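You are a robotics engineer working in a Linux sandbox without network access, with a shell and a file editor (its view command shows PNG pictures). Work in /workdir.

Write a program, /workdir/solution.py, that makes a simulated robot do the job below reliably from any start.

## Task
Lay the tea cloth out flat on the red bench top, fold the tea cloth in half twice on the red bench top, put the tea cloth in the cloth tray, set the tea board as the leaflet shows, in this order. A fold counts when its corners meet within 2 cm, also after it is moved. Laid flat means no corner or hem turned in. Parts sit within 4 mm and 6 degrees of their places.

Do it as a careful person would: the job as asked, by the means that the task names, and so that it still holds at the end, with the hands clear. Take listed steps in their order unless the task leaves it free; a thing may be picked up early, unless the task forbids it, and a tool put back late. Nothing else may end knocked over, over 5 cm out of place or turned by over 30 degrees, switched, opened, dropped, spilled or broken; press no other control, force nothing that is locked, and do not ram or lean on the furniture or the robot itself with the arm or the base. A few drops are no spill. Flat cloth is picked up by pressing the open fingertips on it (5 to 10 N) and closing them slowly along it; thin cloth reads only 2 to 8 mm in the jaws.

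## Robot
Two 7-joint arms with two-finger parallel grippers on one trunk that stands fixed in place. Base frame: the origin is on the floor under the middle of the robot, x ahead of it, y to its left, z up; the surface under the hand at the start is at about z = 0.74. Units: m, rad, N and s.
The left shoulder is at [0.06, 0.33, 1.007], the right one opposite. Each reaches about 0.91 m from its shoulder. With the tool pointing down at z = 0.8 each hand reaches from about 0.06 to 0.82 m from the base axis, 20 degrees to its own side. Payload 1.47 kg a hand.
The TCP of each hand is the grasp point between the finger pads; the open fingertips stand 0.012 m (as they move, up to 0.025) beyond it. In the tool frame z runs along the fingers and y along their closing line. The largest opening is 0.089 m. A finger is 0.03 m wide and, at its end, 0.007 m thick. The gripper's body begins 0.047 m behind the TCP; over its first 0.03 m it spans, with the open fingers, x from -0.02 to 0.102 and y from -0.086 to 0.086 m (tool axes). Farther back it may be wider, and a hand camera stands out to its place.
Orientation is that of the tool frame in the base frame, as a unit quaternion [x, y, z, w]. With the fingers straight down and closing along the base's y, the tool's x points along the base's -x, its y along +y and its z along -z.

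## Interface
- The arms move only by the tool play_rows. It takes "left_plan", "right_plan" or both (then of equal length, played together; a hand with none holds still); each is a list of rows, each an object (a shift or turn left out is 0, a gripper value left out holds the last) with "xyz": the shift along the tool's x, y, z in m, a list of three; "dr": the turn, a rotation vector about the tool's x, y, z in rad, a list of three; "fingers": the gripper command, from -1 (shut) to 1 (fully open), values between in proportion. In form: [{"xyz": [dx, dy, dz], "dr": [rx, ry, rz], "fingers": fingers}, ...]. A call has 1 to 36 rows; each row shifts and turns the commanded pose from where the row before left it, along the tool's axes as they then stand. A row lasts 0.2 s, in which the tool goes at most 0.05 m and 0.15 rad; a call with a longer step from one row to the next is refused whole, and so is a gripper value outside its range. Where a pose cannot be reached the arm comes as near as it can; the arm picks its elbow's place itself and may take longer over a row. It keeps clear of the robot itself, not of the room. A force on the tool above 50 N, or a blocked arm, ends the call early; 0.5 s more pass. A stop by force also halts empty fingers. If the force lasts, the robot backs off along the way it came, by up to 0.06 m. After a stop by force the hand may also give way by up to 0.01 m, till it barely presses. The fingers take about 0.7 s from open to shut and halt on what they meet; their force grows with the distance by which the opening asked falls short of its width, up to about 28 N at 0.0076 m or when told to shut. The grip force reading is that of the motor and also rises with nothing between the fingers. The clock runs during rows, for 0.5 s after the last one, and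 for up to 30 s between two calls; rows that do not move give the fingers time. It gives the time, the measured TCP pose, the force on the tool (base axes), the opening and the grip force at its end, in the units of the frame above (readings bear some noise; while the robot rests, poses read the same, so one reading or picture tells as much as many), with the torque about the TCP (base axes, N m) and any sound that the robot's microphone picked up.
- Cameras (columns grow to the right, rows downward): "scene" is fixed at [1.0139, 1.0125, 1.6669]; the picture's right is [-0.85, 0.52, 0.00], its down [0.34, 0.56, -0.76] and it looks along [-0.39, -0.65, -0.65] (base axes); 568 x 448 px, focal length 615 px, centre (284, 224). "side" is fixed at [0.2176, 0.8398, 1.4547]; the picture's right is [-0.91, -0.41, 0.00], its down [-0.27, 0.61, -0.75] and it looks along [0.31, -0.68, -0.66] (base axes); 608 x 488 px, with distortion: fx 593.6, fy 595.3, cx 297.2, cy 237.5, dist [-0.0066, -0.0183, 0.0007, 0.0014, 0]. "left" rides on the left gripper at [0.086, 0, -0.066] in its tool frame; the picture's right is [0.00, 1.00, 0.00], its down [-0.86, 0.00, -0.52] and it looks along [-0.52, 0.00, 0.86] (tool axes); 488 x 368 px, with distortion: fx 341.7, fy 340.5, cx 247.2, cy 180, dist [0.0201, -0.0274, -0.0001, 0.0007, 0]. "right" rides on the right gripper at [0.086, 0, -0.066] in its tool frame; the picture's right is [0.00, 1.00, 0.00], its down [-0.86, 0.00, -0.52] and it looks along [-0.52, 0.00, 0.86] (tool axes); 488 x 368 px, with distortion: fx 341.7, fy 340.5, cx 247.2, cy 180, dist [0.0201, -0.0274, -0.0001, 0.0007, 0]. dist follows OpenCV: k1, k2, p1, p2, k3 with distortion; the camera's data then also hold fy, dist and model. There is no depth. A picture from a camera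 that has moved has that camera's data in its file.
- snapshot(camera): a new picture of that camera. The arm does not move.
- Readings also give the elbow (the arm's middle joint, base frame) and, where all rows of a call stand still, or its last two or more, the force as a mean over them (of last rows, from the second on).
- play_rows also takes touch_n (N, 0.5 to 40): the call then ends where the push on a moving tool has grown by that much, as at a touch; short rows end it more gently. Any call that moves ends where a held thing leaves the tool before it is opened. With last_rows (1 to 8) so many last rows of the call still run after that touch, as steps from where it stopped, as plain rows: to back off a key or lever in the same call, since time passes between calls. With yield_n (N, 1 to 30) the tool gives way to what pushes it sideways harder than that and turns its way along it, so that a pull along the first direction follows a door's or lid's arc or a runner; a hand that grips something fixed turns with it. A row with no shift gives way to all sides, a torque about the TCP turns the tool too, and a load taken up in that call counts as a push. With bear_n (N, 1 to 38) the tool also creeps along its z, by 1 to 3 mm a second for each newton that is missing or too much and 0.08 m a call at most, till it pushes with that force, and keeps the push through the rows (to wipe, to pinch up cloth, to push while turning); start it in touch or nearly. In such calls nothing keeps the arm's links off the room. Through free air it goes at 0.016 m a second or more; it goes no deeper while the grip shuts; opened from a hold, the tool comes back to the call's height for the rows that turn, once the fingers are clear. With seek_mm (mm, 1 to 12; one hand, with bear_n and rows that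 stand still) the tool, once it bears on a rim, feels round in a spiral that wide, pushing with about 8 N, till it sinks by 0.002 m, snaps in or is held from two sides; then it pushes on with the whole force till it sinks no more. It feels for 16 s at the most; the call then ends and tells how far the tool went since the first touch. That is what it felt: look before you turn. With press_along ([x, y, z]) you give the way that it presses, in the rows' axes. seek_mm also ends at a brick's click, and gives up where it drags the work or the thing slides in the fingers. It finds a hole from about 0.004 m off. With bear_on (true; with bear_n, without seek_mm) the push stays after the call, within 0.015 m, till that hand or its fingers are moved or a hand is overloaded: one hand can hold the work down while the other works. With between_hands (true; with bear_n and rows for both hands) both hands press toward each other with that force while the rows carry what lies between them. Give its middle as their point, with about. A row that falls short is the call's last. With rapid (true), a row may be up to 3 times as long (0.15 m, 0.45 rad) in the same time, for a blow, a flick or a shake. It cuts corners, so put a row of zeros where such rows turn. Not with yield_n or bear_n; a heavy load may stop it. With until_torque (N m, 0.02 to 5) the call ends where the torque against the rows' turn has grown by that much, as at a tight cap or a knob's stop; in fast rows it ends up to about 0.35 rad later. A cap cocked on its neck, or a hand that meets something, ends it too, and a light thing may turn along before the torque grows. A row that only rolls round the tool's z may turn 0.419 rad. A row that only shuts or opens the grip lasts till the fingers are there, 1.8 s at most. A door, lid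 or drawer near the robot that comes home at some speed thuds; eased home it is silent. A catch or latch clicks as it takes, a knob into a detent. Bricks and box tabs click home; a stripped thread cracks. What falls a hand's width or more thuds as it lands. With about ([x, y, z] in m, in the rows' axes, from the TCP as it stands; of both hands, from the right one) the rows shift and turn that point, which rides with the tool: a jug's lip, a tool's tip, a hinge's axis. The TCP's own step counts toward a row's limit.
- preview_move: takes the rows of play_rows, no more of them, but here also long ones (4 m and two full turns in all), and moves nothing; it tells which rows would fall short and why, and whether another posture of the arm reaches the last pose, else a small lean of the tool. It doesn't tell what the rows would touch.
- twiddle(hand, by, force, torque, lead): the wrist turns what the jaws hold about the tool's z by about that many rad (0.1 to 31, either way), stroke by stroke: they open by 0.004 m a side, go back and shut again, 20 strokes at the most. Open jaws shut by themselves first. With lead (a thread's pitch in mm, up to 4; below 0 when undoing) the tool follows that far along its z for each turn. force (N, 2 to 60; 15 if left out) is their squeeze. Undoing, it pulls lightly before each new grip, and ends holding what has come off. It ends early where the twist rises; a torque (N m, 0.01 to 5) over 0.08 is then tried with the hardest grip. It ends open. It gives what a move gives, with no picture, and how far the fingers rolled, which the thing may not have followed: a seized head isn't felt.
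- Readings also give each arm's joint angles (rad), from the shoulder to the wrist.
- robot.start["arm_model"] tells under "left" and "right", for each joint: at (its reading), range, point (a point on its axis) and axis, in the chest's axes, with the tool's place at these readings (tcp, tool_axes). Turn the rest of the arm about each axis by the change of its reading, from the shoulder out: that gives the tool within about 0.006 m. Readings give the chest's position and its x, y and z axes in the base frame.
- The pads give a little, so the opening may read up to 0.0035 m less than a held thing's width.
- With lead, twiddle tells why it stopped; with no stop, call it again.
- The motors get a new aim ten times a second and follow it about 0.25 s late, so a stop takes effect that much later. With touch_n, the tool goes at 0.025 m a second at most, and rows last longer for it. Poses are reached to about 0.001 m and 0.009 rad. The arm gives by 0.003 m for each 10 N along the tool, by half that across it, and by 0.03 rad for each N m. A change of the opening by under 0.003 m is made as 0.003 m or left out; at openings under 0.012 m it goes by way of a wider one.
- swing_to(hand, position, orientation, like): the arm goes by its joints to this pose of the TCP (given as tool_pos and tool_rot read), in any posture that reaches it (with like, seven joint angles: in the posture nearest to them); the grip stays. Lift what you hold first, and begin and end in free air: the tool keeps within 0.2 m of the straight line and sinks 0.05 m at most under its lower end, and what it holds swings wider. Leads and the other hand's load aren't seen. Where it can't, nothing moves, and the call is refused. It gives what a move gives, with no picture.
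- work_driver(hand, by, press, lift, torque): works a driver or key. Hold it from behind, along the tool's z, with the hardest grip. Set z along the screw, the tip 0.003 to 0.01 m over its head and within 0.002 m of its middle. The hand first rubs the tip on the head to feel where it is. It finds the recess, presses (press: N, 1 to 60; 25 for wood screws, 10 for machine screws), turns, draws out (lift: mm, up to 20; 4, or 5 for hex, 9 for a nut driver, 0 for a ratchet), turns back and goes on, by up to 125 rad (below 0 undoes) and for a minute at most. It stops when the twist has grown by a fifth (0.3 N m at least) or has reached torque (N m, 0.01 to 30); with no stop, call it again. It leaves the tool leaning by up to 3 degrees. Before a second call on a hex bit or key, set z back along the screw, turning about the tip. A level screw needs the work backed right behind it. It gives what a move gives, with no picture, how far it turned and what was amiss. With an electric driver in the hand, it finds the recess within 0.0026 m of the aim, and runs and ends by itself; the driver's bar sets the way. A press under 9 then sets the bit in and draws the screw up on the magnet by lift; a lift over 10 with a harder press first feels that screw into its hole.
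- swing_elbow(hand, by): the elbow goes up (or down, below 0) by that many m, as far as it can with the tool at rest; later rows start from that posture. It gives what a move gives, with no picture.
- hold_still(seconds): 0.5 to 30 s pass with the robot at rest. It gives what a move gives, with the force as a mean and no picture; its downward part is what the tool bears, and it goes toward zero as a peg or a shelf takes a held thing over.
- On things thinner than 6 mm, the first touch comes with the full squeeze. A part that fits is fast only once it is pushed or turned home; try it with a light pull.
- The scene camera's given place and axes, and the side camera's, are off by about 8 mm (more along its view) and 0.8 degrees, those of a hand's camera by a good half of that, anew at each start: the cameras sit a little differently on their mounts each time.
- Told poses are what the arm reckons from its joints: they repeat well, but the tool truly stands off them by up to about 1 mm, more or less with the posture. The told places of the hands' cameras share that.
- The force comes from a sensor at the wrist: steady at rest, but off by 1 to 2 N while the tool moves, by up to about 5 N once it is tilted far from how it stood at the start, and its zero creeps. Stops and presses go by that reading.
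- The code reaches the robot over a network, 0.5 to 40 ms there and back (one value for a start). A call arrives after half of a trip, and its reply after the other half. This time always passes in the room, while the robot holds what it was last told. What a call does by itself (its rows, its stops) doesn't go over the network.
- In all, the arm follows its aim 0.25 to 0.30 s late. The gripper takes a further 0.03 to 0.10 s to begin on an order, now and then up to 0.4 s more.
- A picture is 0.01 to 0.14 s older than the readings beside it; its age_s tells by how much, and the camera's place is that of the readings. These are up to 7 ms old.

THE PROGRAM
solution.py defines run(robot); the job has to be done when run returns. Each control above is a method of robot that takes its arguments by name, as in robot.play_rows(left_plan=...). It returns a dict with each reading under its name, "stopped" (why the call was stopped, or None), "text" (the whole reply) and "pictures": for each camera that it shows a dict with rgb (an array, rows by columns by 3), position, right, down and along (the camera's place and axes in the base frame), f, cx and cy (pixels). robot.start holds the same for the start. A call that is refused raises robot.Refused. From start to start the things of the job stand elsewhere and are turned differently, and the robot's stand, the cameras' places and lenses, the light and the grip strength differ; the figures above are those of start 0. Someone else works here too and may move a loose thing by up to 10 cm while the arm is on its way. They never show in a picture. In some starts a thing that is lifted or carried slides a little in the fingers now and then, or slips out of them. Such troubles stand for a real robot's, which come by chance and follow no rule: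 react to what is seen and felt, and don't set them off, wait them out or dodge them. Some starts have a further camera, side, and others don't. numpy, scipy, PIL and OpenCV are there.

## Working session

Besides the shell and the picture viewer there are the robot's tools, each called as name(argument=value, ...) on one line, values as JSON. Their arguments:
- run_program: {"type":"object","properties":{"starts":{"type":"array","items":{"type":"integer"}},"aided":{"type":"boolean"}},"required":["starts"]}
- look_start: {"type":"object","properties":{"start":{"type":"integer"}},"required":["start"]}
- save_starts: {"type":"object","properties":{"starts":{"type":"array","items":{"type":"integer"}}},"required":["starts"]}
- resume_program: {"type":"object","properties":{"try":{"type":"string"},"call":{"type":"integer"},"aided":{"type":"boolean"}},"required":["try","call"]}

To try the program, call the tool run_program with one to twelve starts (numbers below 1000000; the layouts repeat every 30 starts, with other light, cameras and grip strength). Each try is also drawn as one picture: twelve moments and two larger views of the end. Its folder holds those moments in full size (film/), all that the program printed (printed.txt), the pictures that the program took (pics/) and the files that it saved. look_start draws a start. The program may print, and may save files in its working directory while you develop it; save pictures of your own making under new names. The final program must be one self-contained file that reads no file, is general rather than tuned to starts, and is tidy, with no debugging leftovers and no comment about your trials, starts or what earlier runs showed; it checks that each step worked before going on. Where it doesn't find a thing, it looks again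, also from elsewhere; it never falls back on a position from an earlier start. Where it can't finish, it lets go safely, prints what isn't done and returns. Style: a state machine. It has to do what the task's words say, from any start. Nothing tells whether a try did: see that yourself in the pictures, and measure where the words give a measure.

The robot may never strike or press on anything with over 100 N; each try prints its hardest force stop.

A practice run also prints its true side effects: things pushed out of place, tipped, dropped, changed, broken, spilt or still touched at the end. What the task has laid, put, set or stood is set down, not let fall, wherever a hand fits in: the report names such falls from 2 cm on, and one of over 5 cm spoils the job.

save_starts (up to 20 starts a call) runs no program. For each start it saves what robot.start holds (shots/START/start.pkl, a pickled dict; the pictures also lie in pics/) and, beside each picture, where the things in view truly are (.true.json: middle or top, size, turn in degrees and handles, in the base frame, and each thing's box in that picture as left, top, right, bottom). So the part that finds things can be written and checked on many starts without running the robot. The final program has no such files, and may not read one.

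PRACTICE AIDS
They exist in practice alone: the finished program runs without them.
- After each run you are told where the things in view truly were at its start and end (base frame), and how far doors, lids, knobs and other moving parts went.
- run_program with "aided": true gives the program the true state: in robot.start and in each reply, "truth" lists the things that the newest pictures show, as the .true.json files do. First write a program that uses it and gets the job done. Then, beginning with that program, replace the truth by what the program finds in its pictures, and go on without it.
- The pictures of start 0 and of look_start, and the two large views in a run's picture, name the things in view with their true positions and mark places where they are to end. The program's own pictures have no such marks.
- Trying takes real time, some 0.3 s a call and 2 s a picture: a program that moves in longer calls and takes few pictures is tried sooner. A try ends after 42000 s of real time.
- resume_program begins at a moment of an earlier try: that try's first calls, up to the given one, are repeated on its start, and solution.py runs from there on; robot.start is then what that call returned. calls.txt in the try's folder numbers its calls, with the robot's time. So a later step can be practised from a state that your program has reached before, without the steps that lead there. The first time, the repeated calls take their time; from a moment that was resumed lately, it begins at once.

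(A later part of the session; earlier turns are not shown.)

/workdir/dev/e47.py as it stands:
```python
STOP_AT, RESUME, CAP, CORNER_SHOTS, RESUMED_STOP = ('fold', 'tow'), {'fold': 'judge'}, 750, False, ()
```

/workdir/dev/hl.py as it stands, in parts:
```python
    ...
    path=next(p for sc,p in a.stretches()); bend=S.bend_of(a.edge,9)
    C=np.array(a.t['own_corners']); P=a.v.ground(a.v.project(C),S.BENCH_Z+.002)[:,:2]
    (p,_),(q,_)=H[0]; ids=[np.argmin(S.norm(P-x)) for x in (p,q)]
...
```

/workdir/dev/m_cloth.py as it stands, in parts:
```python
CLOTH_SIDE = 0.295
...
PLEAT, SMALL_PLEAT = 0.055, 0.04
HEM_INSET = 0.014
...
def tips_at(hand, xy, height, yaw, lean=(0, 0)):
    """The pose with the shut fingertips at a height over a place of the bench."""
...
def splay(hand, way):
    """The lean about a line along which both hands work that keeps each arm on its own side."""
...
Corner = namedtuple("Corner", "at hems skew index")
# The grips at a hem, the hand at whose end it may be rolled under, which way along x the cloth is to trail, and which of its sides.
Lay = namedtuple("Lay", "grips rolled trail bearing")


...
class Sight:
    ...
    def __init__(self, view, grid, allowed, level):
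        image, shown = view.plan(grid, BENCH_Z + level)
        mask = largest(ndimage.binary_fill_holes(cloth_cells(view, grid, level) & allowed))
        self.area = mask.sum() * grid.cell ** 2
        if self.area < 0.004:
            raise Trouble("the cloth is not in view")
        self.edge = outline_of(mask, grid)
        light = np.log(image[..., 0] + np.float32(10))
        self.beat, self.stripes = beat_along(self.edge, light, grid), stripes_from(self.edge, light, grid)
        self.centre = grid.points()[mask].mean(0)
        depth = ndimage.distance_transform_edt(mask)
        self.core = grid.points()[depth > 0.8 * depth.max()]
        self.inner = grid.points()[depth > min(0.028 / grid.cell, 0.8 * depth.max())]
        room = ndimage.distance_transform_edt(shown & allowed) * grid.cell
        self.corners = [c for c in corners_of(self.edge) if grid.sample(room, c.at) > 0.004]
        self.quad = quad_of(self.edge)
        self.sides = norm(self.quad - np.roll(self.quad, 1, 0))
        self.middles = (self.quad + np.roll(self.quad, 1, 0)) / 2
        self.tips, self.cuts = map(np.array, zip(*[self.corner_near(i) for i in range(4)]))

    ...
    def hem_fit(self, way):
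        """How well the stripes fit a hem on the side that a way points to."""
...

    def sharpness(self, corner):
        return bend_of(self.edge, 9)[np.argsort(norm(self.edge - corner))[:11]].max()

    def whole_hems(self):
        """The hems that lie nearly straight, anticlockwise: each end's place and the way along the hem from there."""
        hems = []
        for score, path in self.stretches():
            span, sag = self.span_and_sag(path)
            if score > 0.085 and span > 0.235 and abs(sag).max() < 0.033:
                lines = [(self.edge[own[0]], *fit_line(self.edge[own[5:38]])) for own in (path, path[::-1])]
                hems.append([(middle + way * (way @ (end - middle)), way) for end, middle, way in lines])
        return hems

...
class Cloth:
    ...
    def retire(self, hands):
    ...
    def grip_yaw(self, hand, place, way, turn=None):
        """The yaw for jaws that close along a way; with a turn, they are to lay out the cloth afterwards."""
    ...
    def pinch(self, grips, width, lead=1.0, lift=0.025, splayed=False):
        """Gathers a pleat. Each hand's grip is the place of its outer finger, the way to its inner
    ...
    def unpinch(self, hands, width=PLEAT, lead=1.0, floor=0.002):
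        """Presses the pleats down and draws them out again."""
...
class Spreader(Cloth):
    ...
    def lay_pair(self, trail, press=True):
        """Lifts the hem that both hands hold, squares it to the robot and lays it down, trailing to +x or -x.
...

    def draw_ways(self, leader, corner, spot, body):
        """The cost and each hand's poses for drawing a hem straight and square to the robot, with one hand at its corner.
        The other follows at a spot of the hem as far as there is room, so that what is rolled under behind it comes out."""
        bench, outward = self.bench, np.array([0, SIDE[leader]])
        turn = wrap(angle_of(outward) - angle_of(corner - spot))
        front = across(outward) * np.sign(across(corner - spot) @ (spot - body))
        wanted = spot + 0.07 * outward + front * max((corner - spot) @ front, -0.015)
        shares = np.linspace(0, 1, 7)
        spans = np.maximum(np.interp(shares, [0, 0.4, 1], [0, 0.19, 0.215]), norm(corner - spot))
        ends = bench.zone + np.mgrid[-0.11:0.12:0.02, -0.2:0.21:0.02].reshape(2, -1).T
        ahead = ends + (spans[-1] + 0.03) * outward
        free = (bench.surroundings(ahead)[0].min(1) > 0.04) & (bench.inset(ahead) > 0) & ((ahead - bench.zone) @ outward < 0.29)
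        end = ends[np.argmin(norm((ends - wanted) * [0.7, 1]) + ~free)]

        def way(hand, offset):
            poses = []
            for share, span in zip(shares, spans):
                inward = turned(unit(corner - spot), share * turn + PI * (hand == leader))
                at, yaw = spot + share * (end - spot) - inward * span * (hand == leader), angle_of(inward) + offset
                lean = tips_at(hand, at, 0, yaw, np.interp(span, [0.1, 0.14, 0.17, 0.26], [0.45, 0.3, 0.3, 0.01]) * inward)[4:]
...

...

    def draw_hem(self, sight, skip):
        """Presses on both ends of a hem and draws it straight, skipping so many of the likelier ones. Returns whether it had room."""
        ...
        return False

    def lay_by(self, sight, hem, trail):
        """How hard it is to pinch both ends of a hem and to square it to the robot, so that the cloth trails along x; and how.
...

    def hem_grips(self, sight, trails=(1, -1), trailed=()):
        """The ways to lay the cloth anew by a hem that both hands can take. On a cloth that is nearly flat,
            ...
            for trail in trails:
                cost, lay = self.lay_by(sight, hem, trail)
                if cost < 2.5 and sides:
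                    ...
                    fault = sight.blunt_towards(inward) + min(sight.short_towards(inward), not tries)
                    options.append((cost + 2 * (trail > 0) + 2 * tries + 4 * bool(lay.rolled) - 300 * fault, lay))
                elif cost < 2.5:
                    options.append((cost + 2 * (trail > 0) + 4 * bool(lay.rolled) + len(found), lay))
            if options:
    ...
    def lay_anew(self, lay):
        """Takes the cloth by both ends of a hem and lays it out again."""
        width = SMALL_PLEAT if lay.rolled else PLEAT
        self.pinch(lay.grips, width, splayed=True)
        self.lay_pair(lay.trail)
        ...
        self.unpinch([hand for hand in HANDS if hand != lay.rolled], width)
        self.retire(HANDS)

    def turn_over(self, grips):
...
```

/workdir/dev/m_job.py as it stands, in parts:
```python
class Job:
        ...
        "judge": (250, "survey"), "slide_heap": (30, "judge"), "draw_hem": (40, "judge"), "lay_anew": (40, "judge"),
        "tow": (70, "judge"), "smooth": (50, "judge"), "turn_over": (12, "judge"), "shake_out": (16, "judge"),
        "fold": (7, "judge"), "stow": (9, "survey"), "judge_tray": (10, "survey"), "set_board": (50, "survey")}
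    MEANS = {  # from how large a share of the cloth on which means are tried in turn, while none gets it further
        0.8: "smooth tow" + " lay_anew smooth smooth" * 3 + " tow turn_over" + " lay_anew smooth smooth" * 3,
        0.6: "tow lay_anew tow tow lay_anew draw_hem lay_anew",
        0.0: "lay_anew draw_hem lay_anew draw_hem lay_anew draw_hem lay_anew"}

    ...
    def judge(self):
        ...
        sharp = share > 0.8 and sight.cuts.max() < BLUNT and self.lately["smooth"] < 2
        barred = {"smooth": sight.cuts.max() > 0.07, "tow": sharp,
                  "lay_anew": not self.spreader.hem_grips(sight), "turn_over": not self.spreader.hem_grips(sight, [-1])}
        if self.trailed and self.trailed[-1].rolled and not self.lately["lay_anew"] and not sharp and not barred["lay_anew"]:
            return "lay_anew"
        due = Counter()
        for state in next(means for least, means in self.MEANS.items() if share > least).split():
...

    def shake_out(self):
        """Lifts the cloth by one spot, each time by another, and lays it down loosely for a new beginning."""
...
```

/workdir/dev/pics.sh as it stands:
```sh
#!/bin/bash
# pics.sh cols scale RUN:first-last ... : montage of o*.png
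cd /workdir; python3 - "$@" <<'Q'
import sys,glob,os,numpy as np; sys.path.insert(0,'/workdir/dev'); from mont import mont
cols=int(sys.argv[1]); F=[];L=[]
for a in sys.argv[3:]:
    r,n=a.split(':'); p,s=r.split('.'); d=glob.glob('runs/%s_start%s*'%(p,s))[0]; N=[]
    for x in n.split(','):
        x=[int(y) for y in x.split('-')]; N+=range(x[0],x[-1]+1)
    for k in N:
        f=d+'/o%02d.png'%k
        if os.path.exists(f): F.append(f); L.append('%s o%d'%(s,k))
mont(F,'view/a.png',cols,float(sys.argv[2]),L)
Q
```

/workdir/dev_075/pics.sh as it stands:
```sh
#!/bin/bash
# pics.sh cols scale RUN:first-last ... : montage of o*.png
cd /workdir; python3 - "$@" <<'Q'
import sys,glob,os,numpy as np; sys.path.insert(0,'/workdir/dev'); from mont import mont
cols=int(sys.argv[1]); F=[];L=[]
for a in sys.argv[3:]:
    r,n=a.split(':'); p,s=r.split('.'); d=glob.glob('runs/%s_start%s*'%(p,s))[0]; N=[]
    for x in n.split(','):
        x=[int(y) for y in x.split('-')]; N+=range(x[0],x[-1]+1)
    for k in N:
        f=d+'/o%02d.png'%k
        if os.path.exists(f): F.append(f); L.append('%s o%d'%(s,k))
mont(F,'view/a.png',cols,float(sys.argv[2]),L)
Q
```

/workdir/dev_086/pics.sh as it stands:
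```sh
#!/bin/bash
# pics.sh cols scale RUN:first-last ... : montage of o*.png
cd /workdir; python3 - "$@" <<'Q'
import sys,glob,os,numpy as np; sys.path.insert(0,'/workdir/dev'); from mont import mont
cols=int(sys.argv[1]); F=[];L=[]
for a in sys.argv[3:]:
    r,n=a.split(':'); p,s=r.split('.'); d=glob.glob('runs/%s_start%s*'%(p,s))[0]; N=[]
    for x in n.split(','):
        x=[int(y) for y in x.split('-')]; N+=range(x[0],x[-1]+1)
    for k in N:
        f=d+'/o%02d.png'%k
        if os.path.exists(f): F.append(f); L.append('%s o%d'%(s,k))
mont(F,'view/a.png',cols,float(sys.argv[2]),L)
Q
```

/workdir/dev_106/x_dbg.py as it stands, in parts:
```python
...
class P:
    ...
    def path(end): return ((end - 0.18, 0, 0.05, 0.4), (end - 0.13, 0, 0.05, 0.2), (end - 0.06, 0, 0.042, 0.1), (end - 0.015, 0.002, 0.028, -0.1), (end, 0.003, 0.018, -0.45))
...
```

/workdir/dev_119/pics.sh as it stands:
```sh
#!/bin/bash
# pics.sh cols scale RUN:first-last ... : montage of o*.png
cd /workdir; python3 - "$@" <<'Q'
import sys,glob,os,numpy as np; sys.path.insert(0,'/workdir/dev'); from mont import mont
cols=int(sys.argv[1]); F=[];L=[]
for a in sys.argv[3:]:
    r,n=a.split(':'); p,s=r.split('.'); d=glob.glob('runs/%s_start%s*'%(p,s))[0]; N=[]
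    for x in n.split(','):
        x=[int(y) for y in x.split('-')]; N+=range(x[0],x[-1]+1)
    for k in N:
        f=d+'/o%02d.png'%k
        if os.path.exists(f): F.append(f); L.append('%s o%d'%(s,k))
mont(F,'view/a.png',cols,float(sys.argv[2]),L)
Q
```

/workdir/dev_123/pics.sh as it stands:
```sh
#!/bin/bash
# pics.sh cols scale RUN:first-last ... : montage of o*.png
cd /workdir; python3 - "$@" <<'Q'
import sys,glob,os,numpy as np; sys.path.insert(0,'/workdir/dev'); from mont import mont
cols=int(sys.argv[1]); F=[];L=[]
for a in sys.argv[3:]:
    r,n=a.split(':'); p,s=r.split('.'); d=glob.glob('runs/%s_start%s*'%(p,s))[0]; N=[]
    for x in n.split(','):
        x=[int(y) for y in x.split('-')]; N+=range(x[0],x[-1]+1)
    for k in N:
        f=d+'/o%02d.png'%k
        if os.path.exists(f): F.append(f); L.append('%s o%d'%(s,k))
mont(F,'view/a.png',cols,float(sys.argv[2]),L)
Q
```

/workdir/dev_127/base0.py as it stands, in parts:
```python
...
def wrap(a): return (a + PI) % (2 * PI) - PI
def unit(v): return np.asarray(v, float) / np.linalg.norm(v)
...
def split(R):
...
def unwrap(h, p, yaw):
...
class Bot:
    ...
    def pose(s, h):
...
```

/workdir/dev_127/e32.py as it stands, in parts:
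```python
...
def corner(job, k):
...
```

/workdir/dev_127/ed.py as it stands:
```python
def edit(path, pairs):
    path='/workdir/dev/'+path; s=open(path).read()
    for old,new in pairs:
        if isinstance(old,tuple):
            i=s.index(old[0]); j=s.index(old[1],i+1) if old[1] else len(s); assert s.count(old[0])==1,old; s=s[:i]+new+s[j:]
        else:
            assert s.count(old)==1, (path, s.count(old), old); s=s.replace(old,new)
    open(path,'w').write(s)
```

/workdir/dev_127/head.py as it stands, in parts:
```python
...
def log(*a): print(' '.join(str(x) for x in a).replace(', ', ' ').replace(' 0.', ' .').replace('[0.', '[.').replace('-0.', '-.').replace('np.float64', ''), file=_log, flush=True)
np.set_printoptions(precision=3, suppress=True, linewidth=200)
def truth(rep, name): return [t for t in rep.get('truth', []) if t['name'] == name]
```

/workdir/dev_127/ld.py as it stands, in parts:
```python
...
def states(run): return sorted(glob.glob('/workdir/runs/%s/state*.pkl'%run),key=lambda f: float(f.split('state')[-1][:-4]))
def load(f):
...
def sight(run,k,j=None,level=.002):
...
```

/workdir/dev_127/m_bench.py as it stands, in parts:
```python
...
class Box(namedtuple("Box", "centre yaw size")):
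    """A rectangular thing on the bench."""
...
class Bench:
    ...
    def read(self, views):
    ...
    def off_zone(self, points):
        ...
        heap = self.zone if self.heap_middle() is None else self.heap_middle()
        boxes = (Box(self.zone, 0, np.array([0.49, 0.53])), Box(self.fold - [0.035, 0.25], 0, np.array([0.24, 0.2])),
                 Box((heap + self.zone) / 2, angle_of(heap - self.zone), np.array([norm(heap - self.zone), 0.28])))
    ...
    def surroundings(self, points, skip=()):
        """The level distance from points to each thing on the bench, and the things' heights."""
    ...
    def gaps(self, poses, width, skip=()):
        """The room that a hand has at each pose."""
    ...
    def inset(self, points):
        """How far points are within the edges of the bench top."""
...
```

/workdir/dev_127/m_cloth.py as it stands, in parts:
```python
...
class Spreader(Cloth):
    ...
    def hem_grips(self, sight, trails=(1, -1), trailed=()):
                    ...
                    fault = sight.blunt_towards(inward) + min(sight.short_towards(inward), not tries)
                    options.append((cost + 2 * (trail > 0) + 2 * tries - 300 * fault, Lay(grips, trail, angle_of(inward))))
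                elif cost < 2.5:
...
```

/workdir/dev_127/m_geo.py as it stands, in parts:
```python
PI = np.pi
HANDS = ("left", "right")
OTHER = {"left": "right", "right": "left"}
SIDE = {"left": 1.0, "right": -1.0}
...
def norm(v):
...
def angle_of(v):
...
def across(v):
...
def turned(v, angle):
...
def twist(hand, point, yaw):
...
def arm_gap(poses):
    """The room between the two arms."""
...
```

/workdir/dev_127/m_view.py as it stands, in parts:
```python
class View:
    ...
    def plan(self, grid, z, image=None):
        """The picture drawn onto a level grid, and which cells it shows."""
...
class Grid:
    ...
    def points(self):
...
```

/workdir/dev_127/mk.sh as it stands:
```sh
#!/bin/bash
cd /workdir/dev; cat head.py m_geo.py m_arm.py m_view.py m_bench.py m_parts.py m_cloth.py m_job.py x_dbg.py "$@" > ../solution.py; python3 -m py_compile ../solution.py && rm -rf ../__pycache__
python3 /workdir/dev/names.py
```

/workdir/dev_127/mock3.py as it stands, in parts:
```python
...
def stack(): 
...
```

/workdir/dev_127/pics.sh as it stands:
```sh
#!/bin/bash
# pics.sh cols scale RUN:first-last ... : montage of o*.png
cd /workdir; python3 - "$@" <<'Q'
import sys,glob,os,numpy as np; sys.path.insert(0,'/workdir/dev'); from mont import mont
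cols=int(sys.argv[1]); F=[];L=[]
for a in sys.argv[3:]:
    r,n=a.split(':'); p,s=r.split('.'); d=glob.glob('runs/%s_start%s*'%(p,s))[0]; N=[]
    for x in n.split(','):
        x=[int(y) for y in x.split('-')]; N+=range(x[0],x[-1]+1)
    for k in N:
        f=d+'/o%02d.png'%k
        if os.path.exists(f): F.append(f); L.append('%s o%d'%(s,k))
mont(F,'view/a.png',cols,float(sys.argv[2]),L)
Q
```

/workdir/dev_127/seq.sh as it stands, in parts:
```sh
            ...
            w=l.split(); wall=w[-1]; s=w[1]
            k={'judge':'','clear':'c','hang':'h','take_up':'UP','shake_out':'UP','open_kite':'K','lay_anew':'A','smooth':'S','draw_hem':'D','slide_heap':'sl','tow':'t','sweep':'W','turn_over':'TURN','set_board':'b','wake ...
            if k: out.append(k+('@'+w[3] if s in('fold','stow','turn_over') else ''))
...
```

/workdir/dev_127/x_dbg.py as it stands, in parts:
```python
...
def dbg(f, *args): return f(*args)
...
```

resume_program(try="128_start374", call=191, aided=true)

```text
start 374: the program ran to its end; ended at 502 s after 86 calls; force stops 0; side effects: none; picture: runs/130_start374/film.png
truly, at the start (base frame, m): tea cloth middle [0.569, 0.057, 0.759], its own corners [[0.524, 0.139, 0.746], [0.523, 0.045, 0.741], [0.541, -0.043, 0.741], [0.64, 0.071, 0.742]], 22% lying open; red bench top top [0.675, 0.08, 0.74], turned -90.0 degrees; tray top [0.577, 0.357, 0.745], turned -85.0 degrees; tea board middle [0.371, 0.356, 0.751], turned -89.0 degrees; brewing pot middle [0.425, -0.395, 0.771], turned 86.0 degrees; leaf caddy middle [0.507, -0.144, 0.772], turned 62.0 degrees; tasting cup middle [0.363, -0.001, 0.759], turned 176.0 degrees; tasting cup middle [0.504, -0.27, 0.759], turned -63.0 degrees; tasting cup middle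 [0.403, -0.206, 0.759], turned -165.0 degrees; tasting cup middle [0.58, -0.346, 0.759], turned -46.0 degrees; tea strainer middle [0.677, -0.164, 0.762], turned 114.0 degrees; pot lid middle [0.378, -0.302, 0.755], turned 66.0 degrees; cloth tray middle [0.577, 0.357, 0.749], turned -85.0 degrees; leaflet middle [0.883, -0.037, 0.873], turned -102.0 degrees
truly, at the end (base frame, m): tea cloth middle [0.498, -0.002, 0.742], its own corners [[0.356, -0.142, 0.743], [0.635, -0.155, 0.741], [0.634, 0.122, 0.757], [0.43, 0.066, 0.741]], 89% lying open; red bench top top [0.675, 0.08, 0.74], turned -90.0 degrees; tray top [0.577, 0.357, 0.745], turned -85.0 degrees; tea board middle [0.371, 0.356, 0.751], turned -89.0 degrees; brewing pot middle [0.425, -0.395, 0.771], turned 86.0 degrees; leaf caddy middle [0.716, -0.339, 0.772], turned 38.0 degrees; tasting cup middle [0.361, 0.561, 0.759], turned -100.0 degrees; tasting cup middle [0.517, -0.438, 0.759], turned -85.0 degrees; tasting cup middle [0.357, -0.478, 0.759], turned 153.0 degrees; tasting cup middle [0.58, -0.346, 0.759], turned -46.0 degrees; tea strainer middle [0.637, -0.278, 0.762], turned 82.0 degrees; pot lid middle [0.336, -0.378, 0.755], turned 51.0 degrees; cloth tray middle [0.577, 0.357, 0.749], turned -85.0 degrees
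lay_anew: the left hand fell short
letting go: the left hand fell short
```

```bash
cd /workdir; cat runs/130*/log.txt | cut -c1-200; dev/pics.sh 5 0.9 130.374:1-10
```

```text
clock 03:54:11
restored /workdir/runs/128_start374/state315.5.pkl 315.5
> judge call 191 t 315.5 wall 2
  o1 sides [223 147 264 185] area .363 cuts [20 12  3 19] dent 49 true (0.37 array([129  79 245 223]) array([304 135]))
hems [((6.0) 3.0 -1)]
hems [((6.0) 3.0 -1)]
> lay_anew call 195 t 325.5 wall 8
hems [((6.0) 3.0 -1)]
   held | l [ .518 -.034  .762] w0.0024 | r [ .513 -.144  .76 ] w0.0021 
stretch .10396463944500407 .12465505008672909
SHORT left [ .617  .06   .808 -3.092  .002  .004] [ .618  .06   .769 -3.092  .002  .008] [.089 .808 .466 1.541 -.438 .901 .759]
TROUBLE the left hand fell short [.618 .06  .769] [ .617 -.055  .77 ] call 208
SHORT left [ .622  .073  .9   -3.074 -.002 -.014] [ .621  .073  .77  -3.074 -.001 -.016] [.052 .799 .473 1.562 -.417 .878 .738]
TROUBLE in let_go the left hand fell short
SHORT left [ .621  .073  .82  -3.074 -.001 -.016] [ .621  .073  .77  -3.074 -.001 -.016] [.052 .799 .473 1.562 -.417 .878 .738]
SHORT left [ .587  .143  .832 -3.074 -.001 -.016] [ .58   .117  .837 -3.102  .002  .008] [-.079 .518 .536 1.813 -.339 .904 .654]
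> judge call 229 t 384.6 wall 105
  o2 sides [283 289 219 278] area .758 cuts [ 5  6 16 16] dent 43 true (0.76 array([257 280 291 135]) array([390 236]))
hems [((-4.5) 1.6 -1) ((6.2) .0 1)]
hems [((-4.5) 1.6 -1)]
> lay_anew call 233 t 392.7 wall 110
hems [((-4.5) 1.6 -1) ((6.2) .0 1)]
   held | l [ .576 -.094  .762] w0.0024 | r [ .432 -.091  .765] w0.0021 
stretch .14014006878277988 .17450650684958793
> judge call 249 t 434.4 wall 205
  o3 sides [272 284 291 279] area .887 cuts [44  5 -3 12] dent 36 true (0.87 array([220 289 267 199]) array([386 282]))
hems [((-9.7) 1.6 -1) ((-3.5) 3.1 -1)]
hems [((-9.7) 1.6 -1) ((-3.5) 3.1 -1)]
> smooth call 253 t 444.1 wall 211
   pulled .030 | l [.589 .124 .742] w0.0 | r [ .354 -.11   .741] w0.0 
   pulled .044 | l [.436 .081 .742] w0.0 | r [ .623 -.108  .741] w0.0 
> judge call 273 t 492.8 wall 271
  o4 sides [277 285 283 279] area .896 cuts [ 6  5  5 45] dent 35 true (0.89 array([221 279 277 212]) array([384 301]))
hems [((-7.9) 1.5 -1) ((-9.0) 3.1 -1)]
hems [((-7.9) 1.5 -1) ((-9.0) 3.1 -1)]
> tow call 277 t 502.2 wall 276
```

View /workdir/view/a.png

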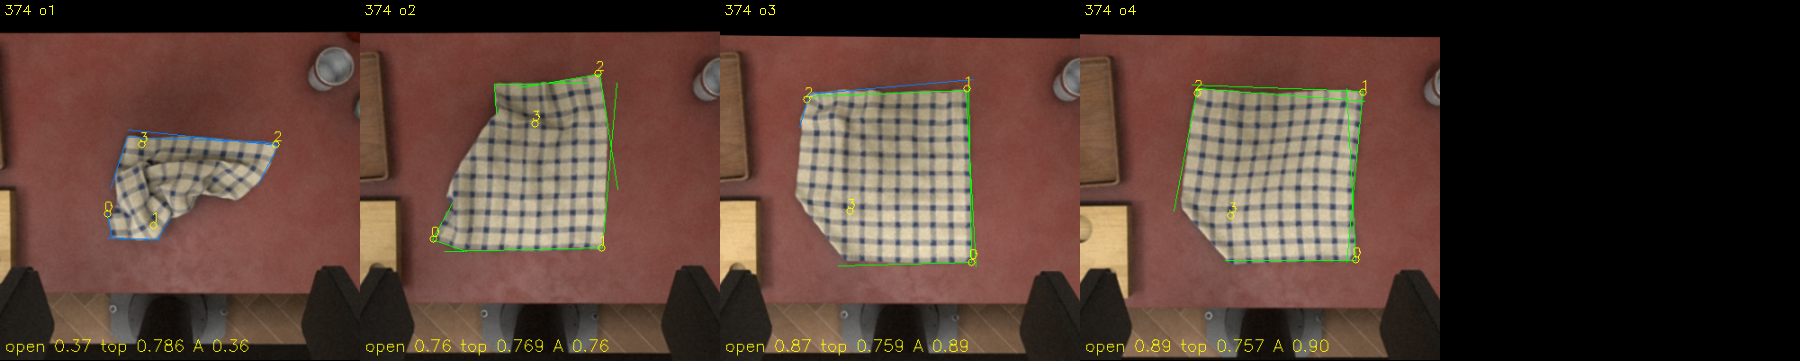

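```bash
cd /workdir/dev; cat > /tmp/p.py <<'E'
import sys; sys.path.insert(0,'/workdir/dev')
from ed import edit
edit('m_cloth.py',[
('''# The grips at a hem, the hand at whose end it may be rolled under, which way along x the cloth is to trail, and which of its sides.
Lay = namedtuple("Lay", "grips rolled trail bearing")
''','''Lay = namedtuple("Lay", "grips pleat trail bearing")  # the pinches at a hem, which way along x the cloth is to trail, and which of its sides
Tuck = namedtuple("Tuck", "at outward depth")  # the middle of an edge that is turned under, the way that it faces, and how far it goes under
'''),
(("    def sharpness(self, corner):","    def whole_hems("),'''    def tucks(self, tried):
        """The edges at which the cloth is narrower than it should be, the worst first, and those last that face ways already tried."""
        hull = cv2.approxPolyDP(cv2.convexHull((1000 * self.edge).astype(np.float32)), 3.5, True)[:, 0] / 1000
        options = []
        for start, end in zip(hull, np.roll(hull, -1, 0)):
            outward = across(unit(end - start)) * np.sign(across(end - start) @ (start - self.centre))
            depth = CLOTH_SIDE * abs(turned(outward, -self.weave)).sum() - np.ptp(self.edge @ outward)
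            if depth > 0.008 and norm(end - start) > 0.014:
                doubt = np.clip(1 + 3 * (self.hem_fit(-outward) - self.hem_fit(outward)), 0.5, 1.5) if norm(end - start) > 0.15 else 1
                repeats = sum(outward @ way > 0.85 for way in tried)
                options.append((min(depth, norm(end - start) / 2) * doubt / (1 + 3 * repeats), Tuck((start + end) / 2, outward, depth)))
        dbg(log, "tucks", [(round(1000 * w), round(angle_of(t.outward), 1), round(1000 * t.depth)) for w, t in options])
        return [tuck for _, tuck in sorted(options, key=lambda option: -option[0])]

'''),
("        self.centre = grid.points()[mask].mean(0)\n",'''        self.centre = grid.points()[mask].mean(0)
        slopes = (np.stack(np.gradient(cv2.GaussianBlur(light, (0, 0), 1.5)), -1) @ [1, 1j])[ndimage.binary_erosion(mask, iterations=4)]
        self.weave = np.angle((slopes ** 4 / (abs(slopes) ** 2 + 1e-9)).sum()) / 4
'''),
(("    def lay_by(self, sight, hem, trail):","    def hem_grips("),'''    def lay_by(self, hem, trail):
        """How hard it is to pinch both ends of a hem and to square it to the robot, so that the cloth trails along x; and how."""
        ends = dict(zip(HANDS, hem[::trail]))
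        apart = ends["left"][0] - ends["right"][0]
        turn, pleat = wrap(PI / 2 - angle_of(apart)), PLEAT if norm(apart) > 0.268 else SMALL_PLEAT
        grips = {}
        for hand, (at, way) in ends.items():
            place = at + 0.007 * way + trail * SIDE[hand] * HEM_INSET * across(way)
            grips[hand] = place, way, self.grip_yaw(hand, place, way, turn)
        strain = self.strain({hand: place + pleat * way for hand, (place, way, _) in grips.items()}, {hand: grips[hand][2] for hand in HANDS}, True)
        return 0.5 * abs(turn) + strain + 9 * (abs(turn) > 2.2), Lay(grips, pleat, trail, angle_of(across(hem[0][1])))

'''),
("self.lay_by(sight, hem, trail)","self.lay_by(hem, trail)"),
("2 * tries + 4 * bool(lay.rolled) - 300","2 * tries - 300"),
("(cost + 2 * (trail > 0) + 4 * bool(lay.rolled) + len(found), lay)","(cost + 3 * len(found), lay)"),
(("        width = SMALL_PLEAT if lay.rolled else PLEAT\n","        self.retire(HANDS)\n"),'''        self.pinch(lay.grips, lay.pleat, splayed=True)
        self.lay_pair(lay.trail)
        self.unpinch(HANDS, lay.pleat)
'''),
(("    def draw_ways(self, leader, corner, spot, body):","    def draw_hem("),'''    def pair_ways(self, tracks):
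        """The cost and each hand's poses for pressing on the cloth along its track, turning with the line between the hands."""
        def way(hand, offset):
            poses = []
            for at, line in zip(tracks[hand], tracks[OTHER[hand]] - tracks[hand]):
                yaw, lean = angle_of(line) + offset, np.interp(norm(line), [0.1, 0.14, 0.17, 0.26], [0.45, 0.3, 0.3, 0.01]) * unit(line)
                lean = tips_at(hand, at, 0, yaw, lean + 0.6 * splay(hand, unit(line)))[4:]
                poses.append(tips_at(hand, at + 0.027 * lean, 0.003, yaw, lean))
            twists = np.unwrap([twist(hand, pose, pose[3]) for pose in poses])
            return (0.3 * abs(offset) + 10 * max(abs(twists).max() - 2.6, 0) + 5 * max(norm(poses[0][4:]) - 0.5, 0)
                    + 1000 * max(0.012 - self.bench.gaps(poses, 0.014).min(), 0)), np.array(poses)

        options = []
        for pair in product(*[sorted((way(hand, offset) for offset in np.linspace(-2, 2, 9)), key=lambda option: option[0])[:4] for hand in HANDS]):
            costs, ways = zip(*pair)
            gap = min(arm_gap(dict(zip(HANDS, poses))) for poses in zip(*ways))
            options.append((sum(costs) + 300 * max(-gap, 0), dict(zip(HANDS, ways))))
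        return min(options, key=lambda option: option[0])

    def draw_ways(self, leader, corner, spot, body):
        """The cost and the poses for drawing a hem straight and square to the robot, with one hand at its corner.
        The other follows at a spot of the hem as far as there is room, so that what is rolled under behind it comes out."""
        bench, outward = self.bench, np.array([0, SIDE[leader]])
        turn = wrap(angle_of(outward) - angle_of(corner - spot))
        front = across(outward) * np.sign(across(corner - spot) @ (spot - body))
        wanted = spot + 0.07 * outward + front * max((corner - spot) @ front, -0.015)
        shares = np.linspace(0, 1, 7)
        spans = np.maximum(np.interp(shares, [0, 0.4, 1], [0, 0.19, 0.22]), norm(corner - spot))
        ends = bench.zone + np.mgrid[-0.11:0.12:0.02, -0.2:0.21:0.02].reshape(2, -1).T
        ahead = ends + (spans[-1] + 0.03) * outward
        free = (bench.surroundings(ahead)[0].min(1) > 0.04) & (bench.inset(ahead) > 0) & ((ahead - bench.zone) @ outward < 0.29)
        track = np.linspace(spot, ends[np.argmin(norm((ends - wanted) * [0.7, 1]) + ~free)], len(shares))
        lines = [span * turned(unit(corner - spot), share * turn) for share, span in zip(shares, spans)]
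        cost, ways = self.pair_ways({OTHER[leader]: track, leader: track + lines})
        return cost + 0.5 * abs(turn) + (front[0] < 0), ways

    def scrape_ways(self, sight, tuck, leader):
        """The cost and the poses for sliding a tuck out over the bench's edge and back, and how far that leaves the cloth turned."""
        bench, depth = self.bench, np.clip(tuck.depth, 0.02, 0.07)
        offsets = sight.inner - sight.centre
        front = offsets[np.argmin(norm(sight.inner - tuck.at + (depth + 0.032) * tuck.outward))]
        back = offsets[np.argmin(offsets @ tuck.outward + 0.5 * abs(offsets @ across(tuck.outward) - 0.03 * SIDE[leader]))]
        turn = SIDE[leader] * PI / 2 + wrap(SIDE[leader] * PI / 2 - angle_of(tuck.outward))
        square = turn - wrap(4 * (sight.weave + turn) + 0.5 * SIDE[leader]) / 4 + 0.125 * SIDE[leader]
        out = np.array([bench.near + 0.017 - turned(front, turn)[0], bench.zone[1]])
        home = bench.zone + [0.02 + depth / 2, 0]
        stages = [*np.linspace(np.r_[sight.centre, 0], np.r_[bench.zone, turn], int(abs(turn) / 0.3) + 2),
                  np.r_[out, turn], *np.linspace(np.r_[home, turn], np.r_[home, square], 4)]
        cost, ways = self.pair_ways({hand: np.array([stage[:2] + turned(offset, stage[2]) for stage in stages])
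                                     for hand, offset in ((leader, front), (OTHER[leader], back))})
        return cost + 0.5 * abs(turn), ways, square

    def scrape(self, sight, tried):
        """Lets the bench's edge open what is turned under. Returns the ways tried, as they face afterwards."""
        for tuck in sight.tucks(tried)[:3]:
            cost, ways, turn = min((self.scrape_ways(sight, tuck, leader) for leader in HANDS), key=lambda option: option[0])
            dbg(log, "scrape %.1f depth %.3f cost %.2f turn %.2f" % (angle_of(tuck.outward), tuck.depth, cost, turn))
            if cost < 6:
                self.drag(ways, 0.014)
                return [turned(way, turn) for way in tried + [tuck.outward]]
        return tried

'''),
])
edit('m_job.py',[
('''        if self.trailed and self.trailed[-1].rolled and not self.lately["lay_anew"] and not sharp and not barred["lay_anew"]:
            return "lay_anew"
''',''),
('"tow": (70, "judge"),','"tow": (70, "judge"), "scrape": (50, "judge"),'),
(('        0.8: "smooth tow"','        0.0: "lay_anew'),'''        0.8: "smooth scrape smooth scrape smooth scrape smooth scrape smooth lay_anew " * 3,
        0.6: "scrape tow scrape lay_anew scrape tow lay_anew draw_hem lay_anew",
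'''),
('"tow": sharp,','"scrape": sharp or not sight.tucks([]),'),
("    def shake_out(self):",'''    def scrape(self):
        self.cloth_at, self.trailed = self.bench.zone, []
        self.towed = self.spreader.scrape(self.sight, self.towed)
        return "judge"

    def shake_out(self):'''),
])
edit('m_bench.py',[
("        boxes = (Box(self.zone, 0, np.array([0.49, 0.53])), Box(","        boxes = (Box(self.zone - [0.05, 0], 0, np.array([0.59, 0.53])), Box("),
])
E
python3 /tmp/p.py; ./mk.sh e47.py; sed -i "s/'tow':'t',/'tow':'t','scrape':'E',/" seq.sh; cat > sc.py <<'E'
from ld import *
import re,time
ims=[]
for a in sys.argv[1:]:
    r,ks=a.split(':'); run=r.replace('.','_start'); j,_=load(states(run)[-1])
    txt=open('/workdir/runs/%s/log.txt'%run).read()
    for k in map(int,ks.split(',')):
        t=re.findall(r'> \w+ call \d+ t (\S+)',txt.split(' o%d sides'%k)[0])[-1]; j,_=load('/workdir/runs/%s/state%.1f.pkl'%(run,float(t)))
        s=sight(run,k,j); G=s.G; im=s.v.plan(G,S.BENCH_Z+.002)[0][::-1,::-1,::-1].copy()
        px=lambda p: tuple(np.round(np.array(G.shape)-1-(p[:2]-G.low)/G.cell).astype(int)[::-1].tolist())
        for i,p in enumerate(np.array(s.t['own_corners'])): cv2.circle(im,px(p),3,(0,255,255),-1)
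        def drag(ways,w):
            for h,c in(('left',(255,128,0)),('right',(0,0,255))):
                cv2.polylines(im,[np.array([px(p) for p in ways[h]])],False,c); cv2.circle(im,px(ways[h][0]),5,c,2)
        j.spreader.drag=drag; t0=time.time(); print(a,k,end=' '); j.spreader.scrape(s,[]); 
        cv2.putText(im,'%s o%d %.1fs'%(r,k,time.time()-t0),(5,15),0,.5,(255,255,255),1); ims.append(im[:400,:400])
while len(ims)%6: ims.append(ims[0]*0)
cv2.imwrite('/workdir/view/a.png',cv2.resize(np.vstack([np.hstack(ims[i:i+6]) for i in range(0,len(ims),6)]),None,fx=.8,fy=.8,interpolation=cv2.INTER_AREA))
E
python3 sc.py 128.374:4 128.378:4 128.384:4 128.393:5 128.397:6 128.348:6 128.390:7,9 130.374:4 124.378:13 124.390:18 124.374:13,16,18,21 128.365:10 124.377:7 124.384:9
```

```text
clock 04:04:00
128.374:4 4 tucks [(22 3.0 90) (42 -3.1 128) (39 -2.9 130) (18 -1.6 130) (44 -1.4 126) (27 -1.2 62) (19 -.2 75) (61 .1 134) (26 1.1 58) (98 1.2 101) (37 1.5 129)]
scrape 1.2 depth .101 cost 1.55 turn 2.27
128.378:4 4 tucks [(17 3.0 93) (72 -3.1 126) (32 -2.9 103) (65 -1.5 169) (21 -.3 48) (96 .0 126) (21 .5 32) (192 1.6 169)]
scrape 1.6 depth .169 cost 21.69 turn 2.30
scrape .0 depth .126 cost 21.94 turn -3.98
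scrape -3.1 depth .126 cost 21.44 turn .73
128.384:4 4 tucks [(86 -3.0 136) (18 -1.7 153) (79 -1.6 182) (14 -1.4 179) (18 -.2 89) (27 .0 129) (53 .1 134) (20 .5 57) (146 1.8 176) (8 2.1 75)]
scrape 1.8 depth .176 cost .96 turn .75
128.393:5 5 tucks [(38 -1.9 132) (73 -1.7 159) (31 -1.6 144) (22 -.1 123) (75 .0 129) (23 .2 79) (173 1.5 159) (19 2.9 108) (99 3.1 133)]
scrape 1.5 depth .159 cost 7.88 turn 2.49
scrape 3.1 depth .133 cost .48 turn -.65
128.397:6 6 tucks [(122 -3.1 122) (13 -1.6 106) (87 -1.5 128) (16 -.2 78) (88 .0 117) (10 .4 61) (47 1.2 47) (107 1.7 126)]
scrape -3.1 depth .122 cost 20.55 turn -.86
scrape 1.7 depth .126 cost 19.53 turn .71
scrape .0 depth .117 cost 14.48 turn 3.85
128.348:6 6 tucks [(20 -1.6 96) (124 -1.5 123) (117 .0 114) (13 .2 82) (9 1.2 9) (113 1.7 125) (117 -3.1 119)]
scrape -1.5 depth .123 cost 11.51 turn -2.42
scrape .0 depth .114 cost 21.99 turn 3.86
scrape -3.1 depth .119 cost 17.50 turn -.85
128.390:7,9 7 tucks [(61 -1.6 122) (114 -.0 118) (65 1.4 97) (124 1.6 124) (124 3.1 119) (16 -3.0 85)]
scrape 1.6 depth .124 cost 25.37 turn 2.38
scrape 3.1 depth .119 cost 12.76 turn .80
scrape -.0 depth .118 cost 19.70 turn 3.95
128.390:7,9 9 tucks [(60 -3.0 120) (25 -2.8 80) (184 -1.4 122) (54 -.2 71) (138 .1 120) (25 1.6 90) (60 1.7 120)]
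scrape -1.4 depth .122 cost 25.15 turn -2.51
scrape .1 depth .120 cost 16.15 turn -4.08
scrape 1.7 depth .120 cost 26.82 turn 2.20
130.374:4 4 tucks [(62 -1.6 123) (11 -.2 80) (73 .0 123) (27 1.3 91) (69 1.5 118) (128 -3.1 119)]
scrape -3.1 depth .119 cost .17 turn -.74
124.378:13 13 tucks [(53 3.1 109) (92 -3.1 112) (20 -1.7 94) (116 -1.5 118) (113 .0 118) (117 1.6 118)]
scrape 1.6 depth .118 cost 24.74 turn 2.34
scrape -1.5 depth .118 cost 12.84 turn -2.37
scrape .0 depth .118 cost 16.94 turn -3.94
124.390:18 18 tucks [(65 -1.6 114) (80 -1.5 113) (109 -.0 117) (120 1.6 119) (8 1.8 51) (53 3.1 107) (81 -3.1 118) (18 -3.0 88)]
scrape 1.6 depth .119 cost 24.56 turn 2.34
scrape -.0 depth .117 cost 16.58 turn 3.91
scrape -3.1 depth .118 cost 5.82 turn -.80
124.374:13,16,18,21 13 tucks [(13 -1.9 79) (78 -1.6 157) (103 -.1 115) (10 .1 71) (207 1.6 156) (129 3.1 117)]
scrape 1.6 depth .156 cost 13.05 turn 2.42
scrape 3.1 depth .117 cost 13.87 turn -.72
scrape -.1 depth .115 cost 17.54 turn 3.99
124.374:13,16,18,21 16 tucks [(112 -1.6 118) (11 -.2 83) (110 .0 123) (23 .2 80) (126 1.5 118) (115 -3.1 122)]
scrape 1.5 depth .118 cost 10.71 turn 2.36
scrape -3.1 depth .122 cost 3.94 turn -.78
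124.374:13,16,18,21 18 tucks [(113 -1.6 119) (12 -.2 77) (119 .0 119) (118 1.5 113) (112 -3.1 116)]
scrape .0 depth .119 cost 15.39 turn -3.90
scrape 1.5 depth .113 cost 5.22 turn 2.38
124.374:13,16,18,21 21 tucks [(52 -1.8 75) (132 -1.6 125) (112 -.0 121) (87 1.6 124) (8 2.8 52) (117 3.1 122) (11 -3.0 77)]
scrape -1.6 depth .125 cost 1.37 turn -2.33
128.365:10 10 tucks [(9 -1.8 90) (65 -1.5 127) (17 -.2 88) (97 -.1 120) (58 1.2 58) (129 1.5 128) (124 3.1 122) (13 -3.0 87)]
scrape 1.5 depth .128 cost 21.33 turn 2.40
scrape 3.1 depth .122 cost 11.45 turn .83
scrape -.1 depth .120 cost 15.97 turn -3.88
124.377:7 7 tucks [(21 -1.7 89) (98 -1.5 119) (108 -.0 120) (18 .1 98) (68 1.6 117) (35 1.7 90) (105 3.1 126)]
scrape -.0 depth .120 cost 2.93 turn 3.93
124.384:9 9 tucks [(118 -1.6 119) (9 -1.2 56) (10 -.5 10) (110 .1 111) (119 1.6 124) (90 -3.1 119)]
scrape 1.6 depth .124 cost 17.18 turn 2.30
scrape -1.6 depth .119 cost 19.01 turn -2.41
scrape .1 depth .111 cost 4.66 turn -3.98
```

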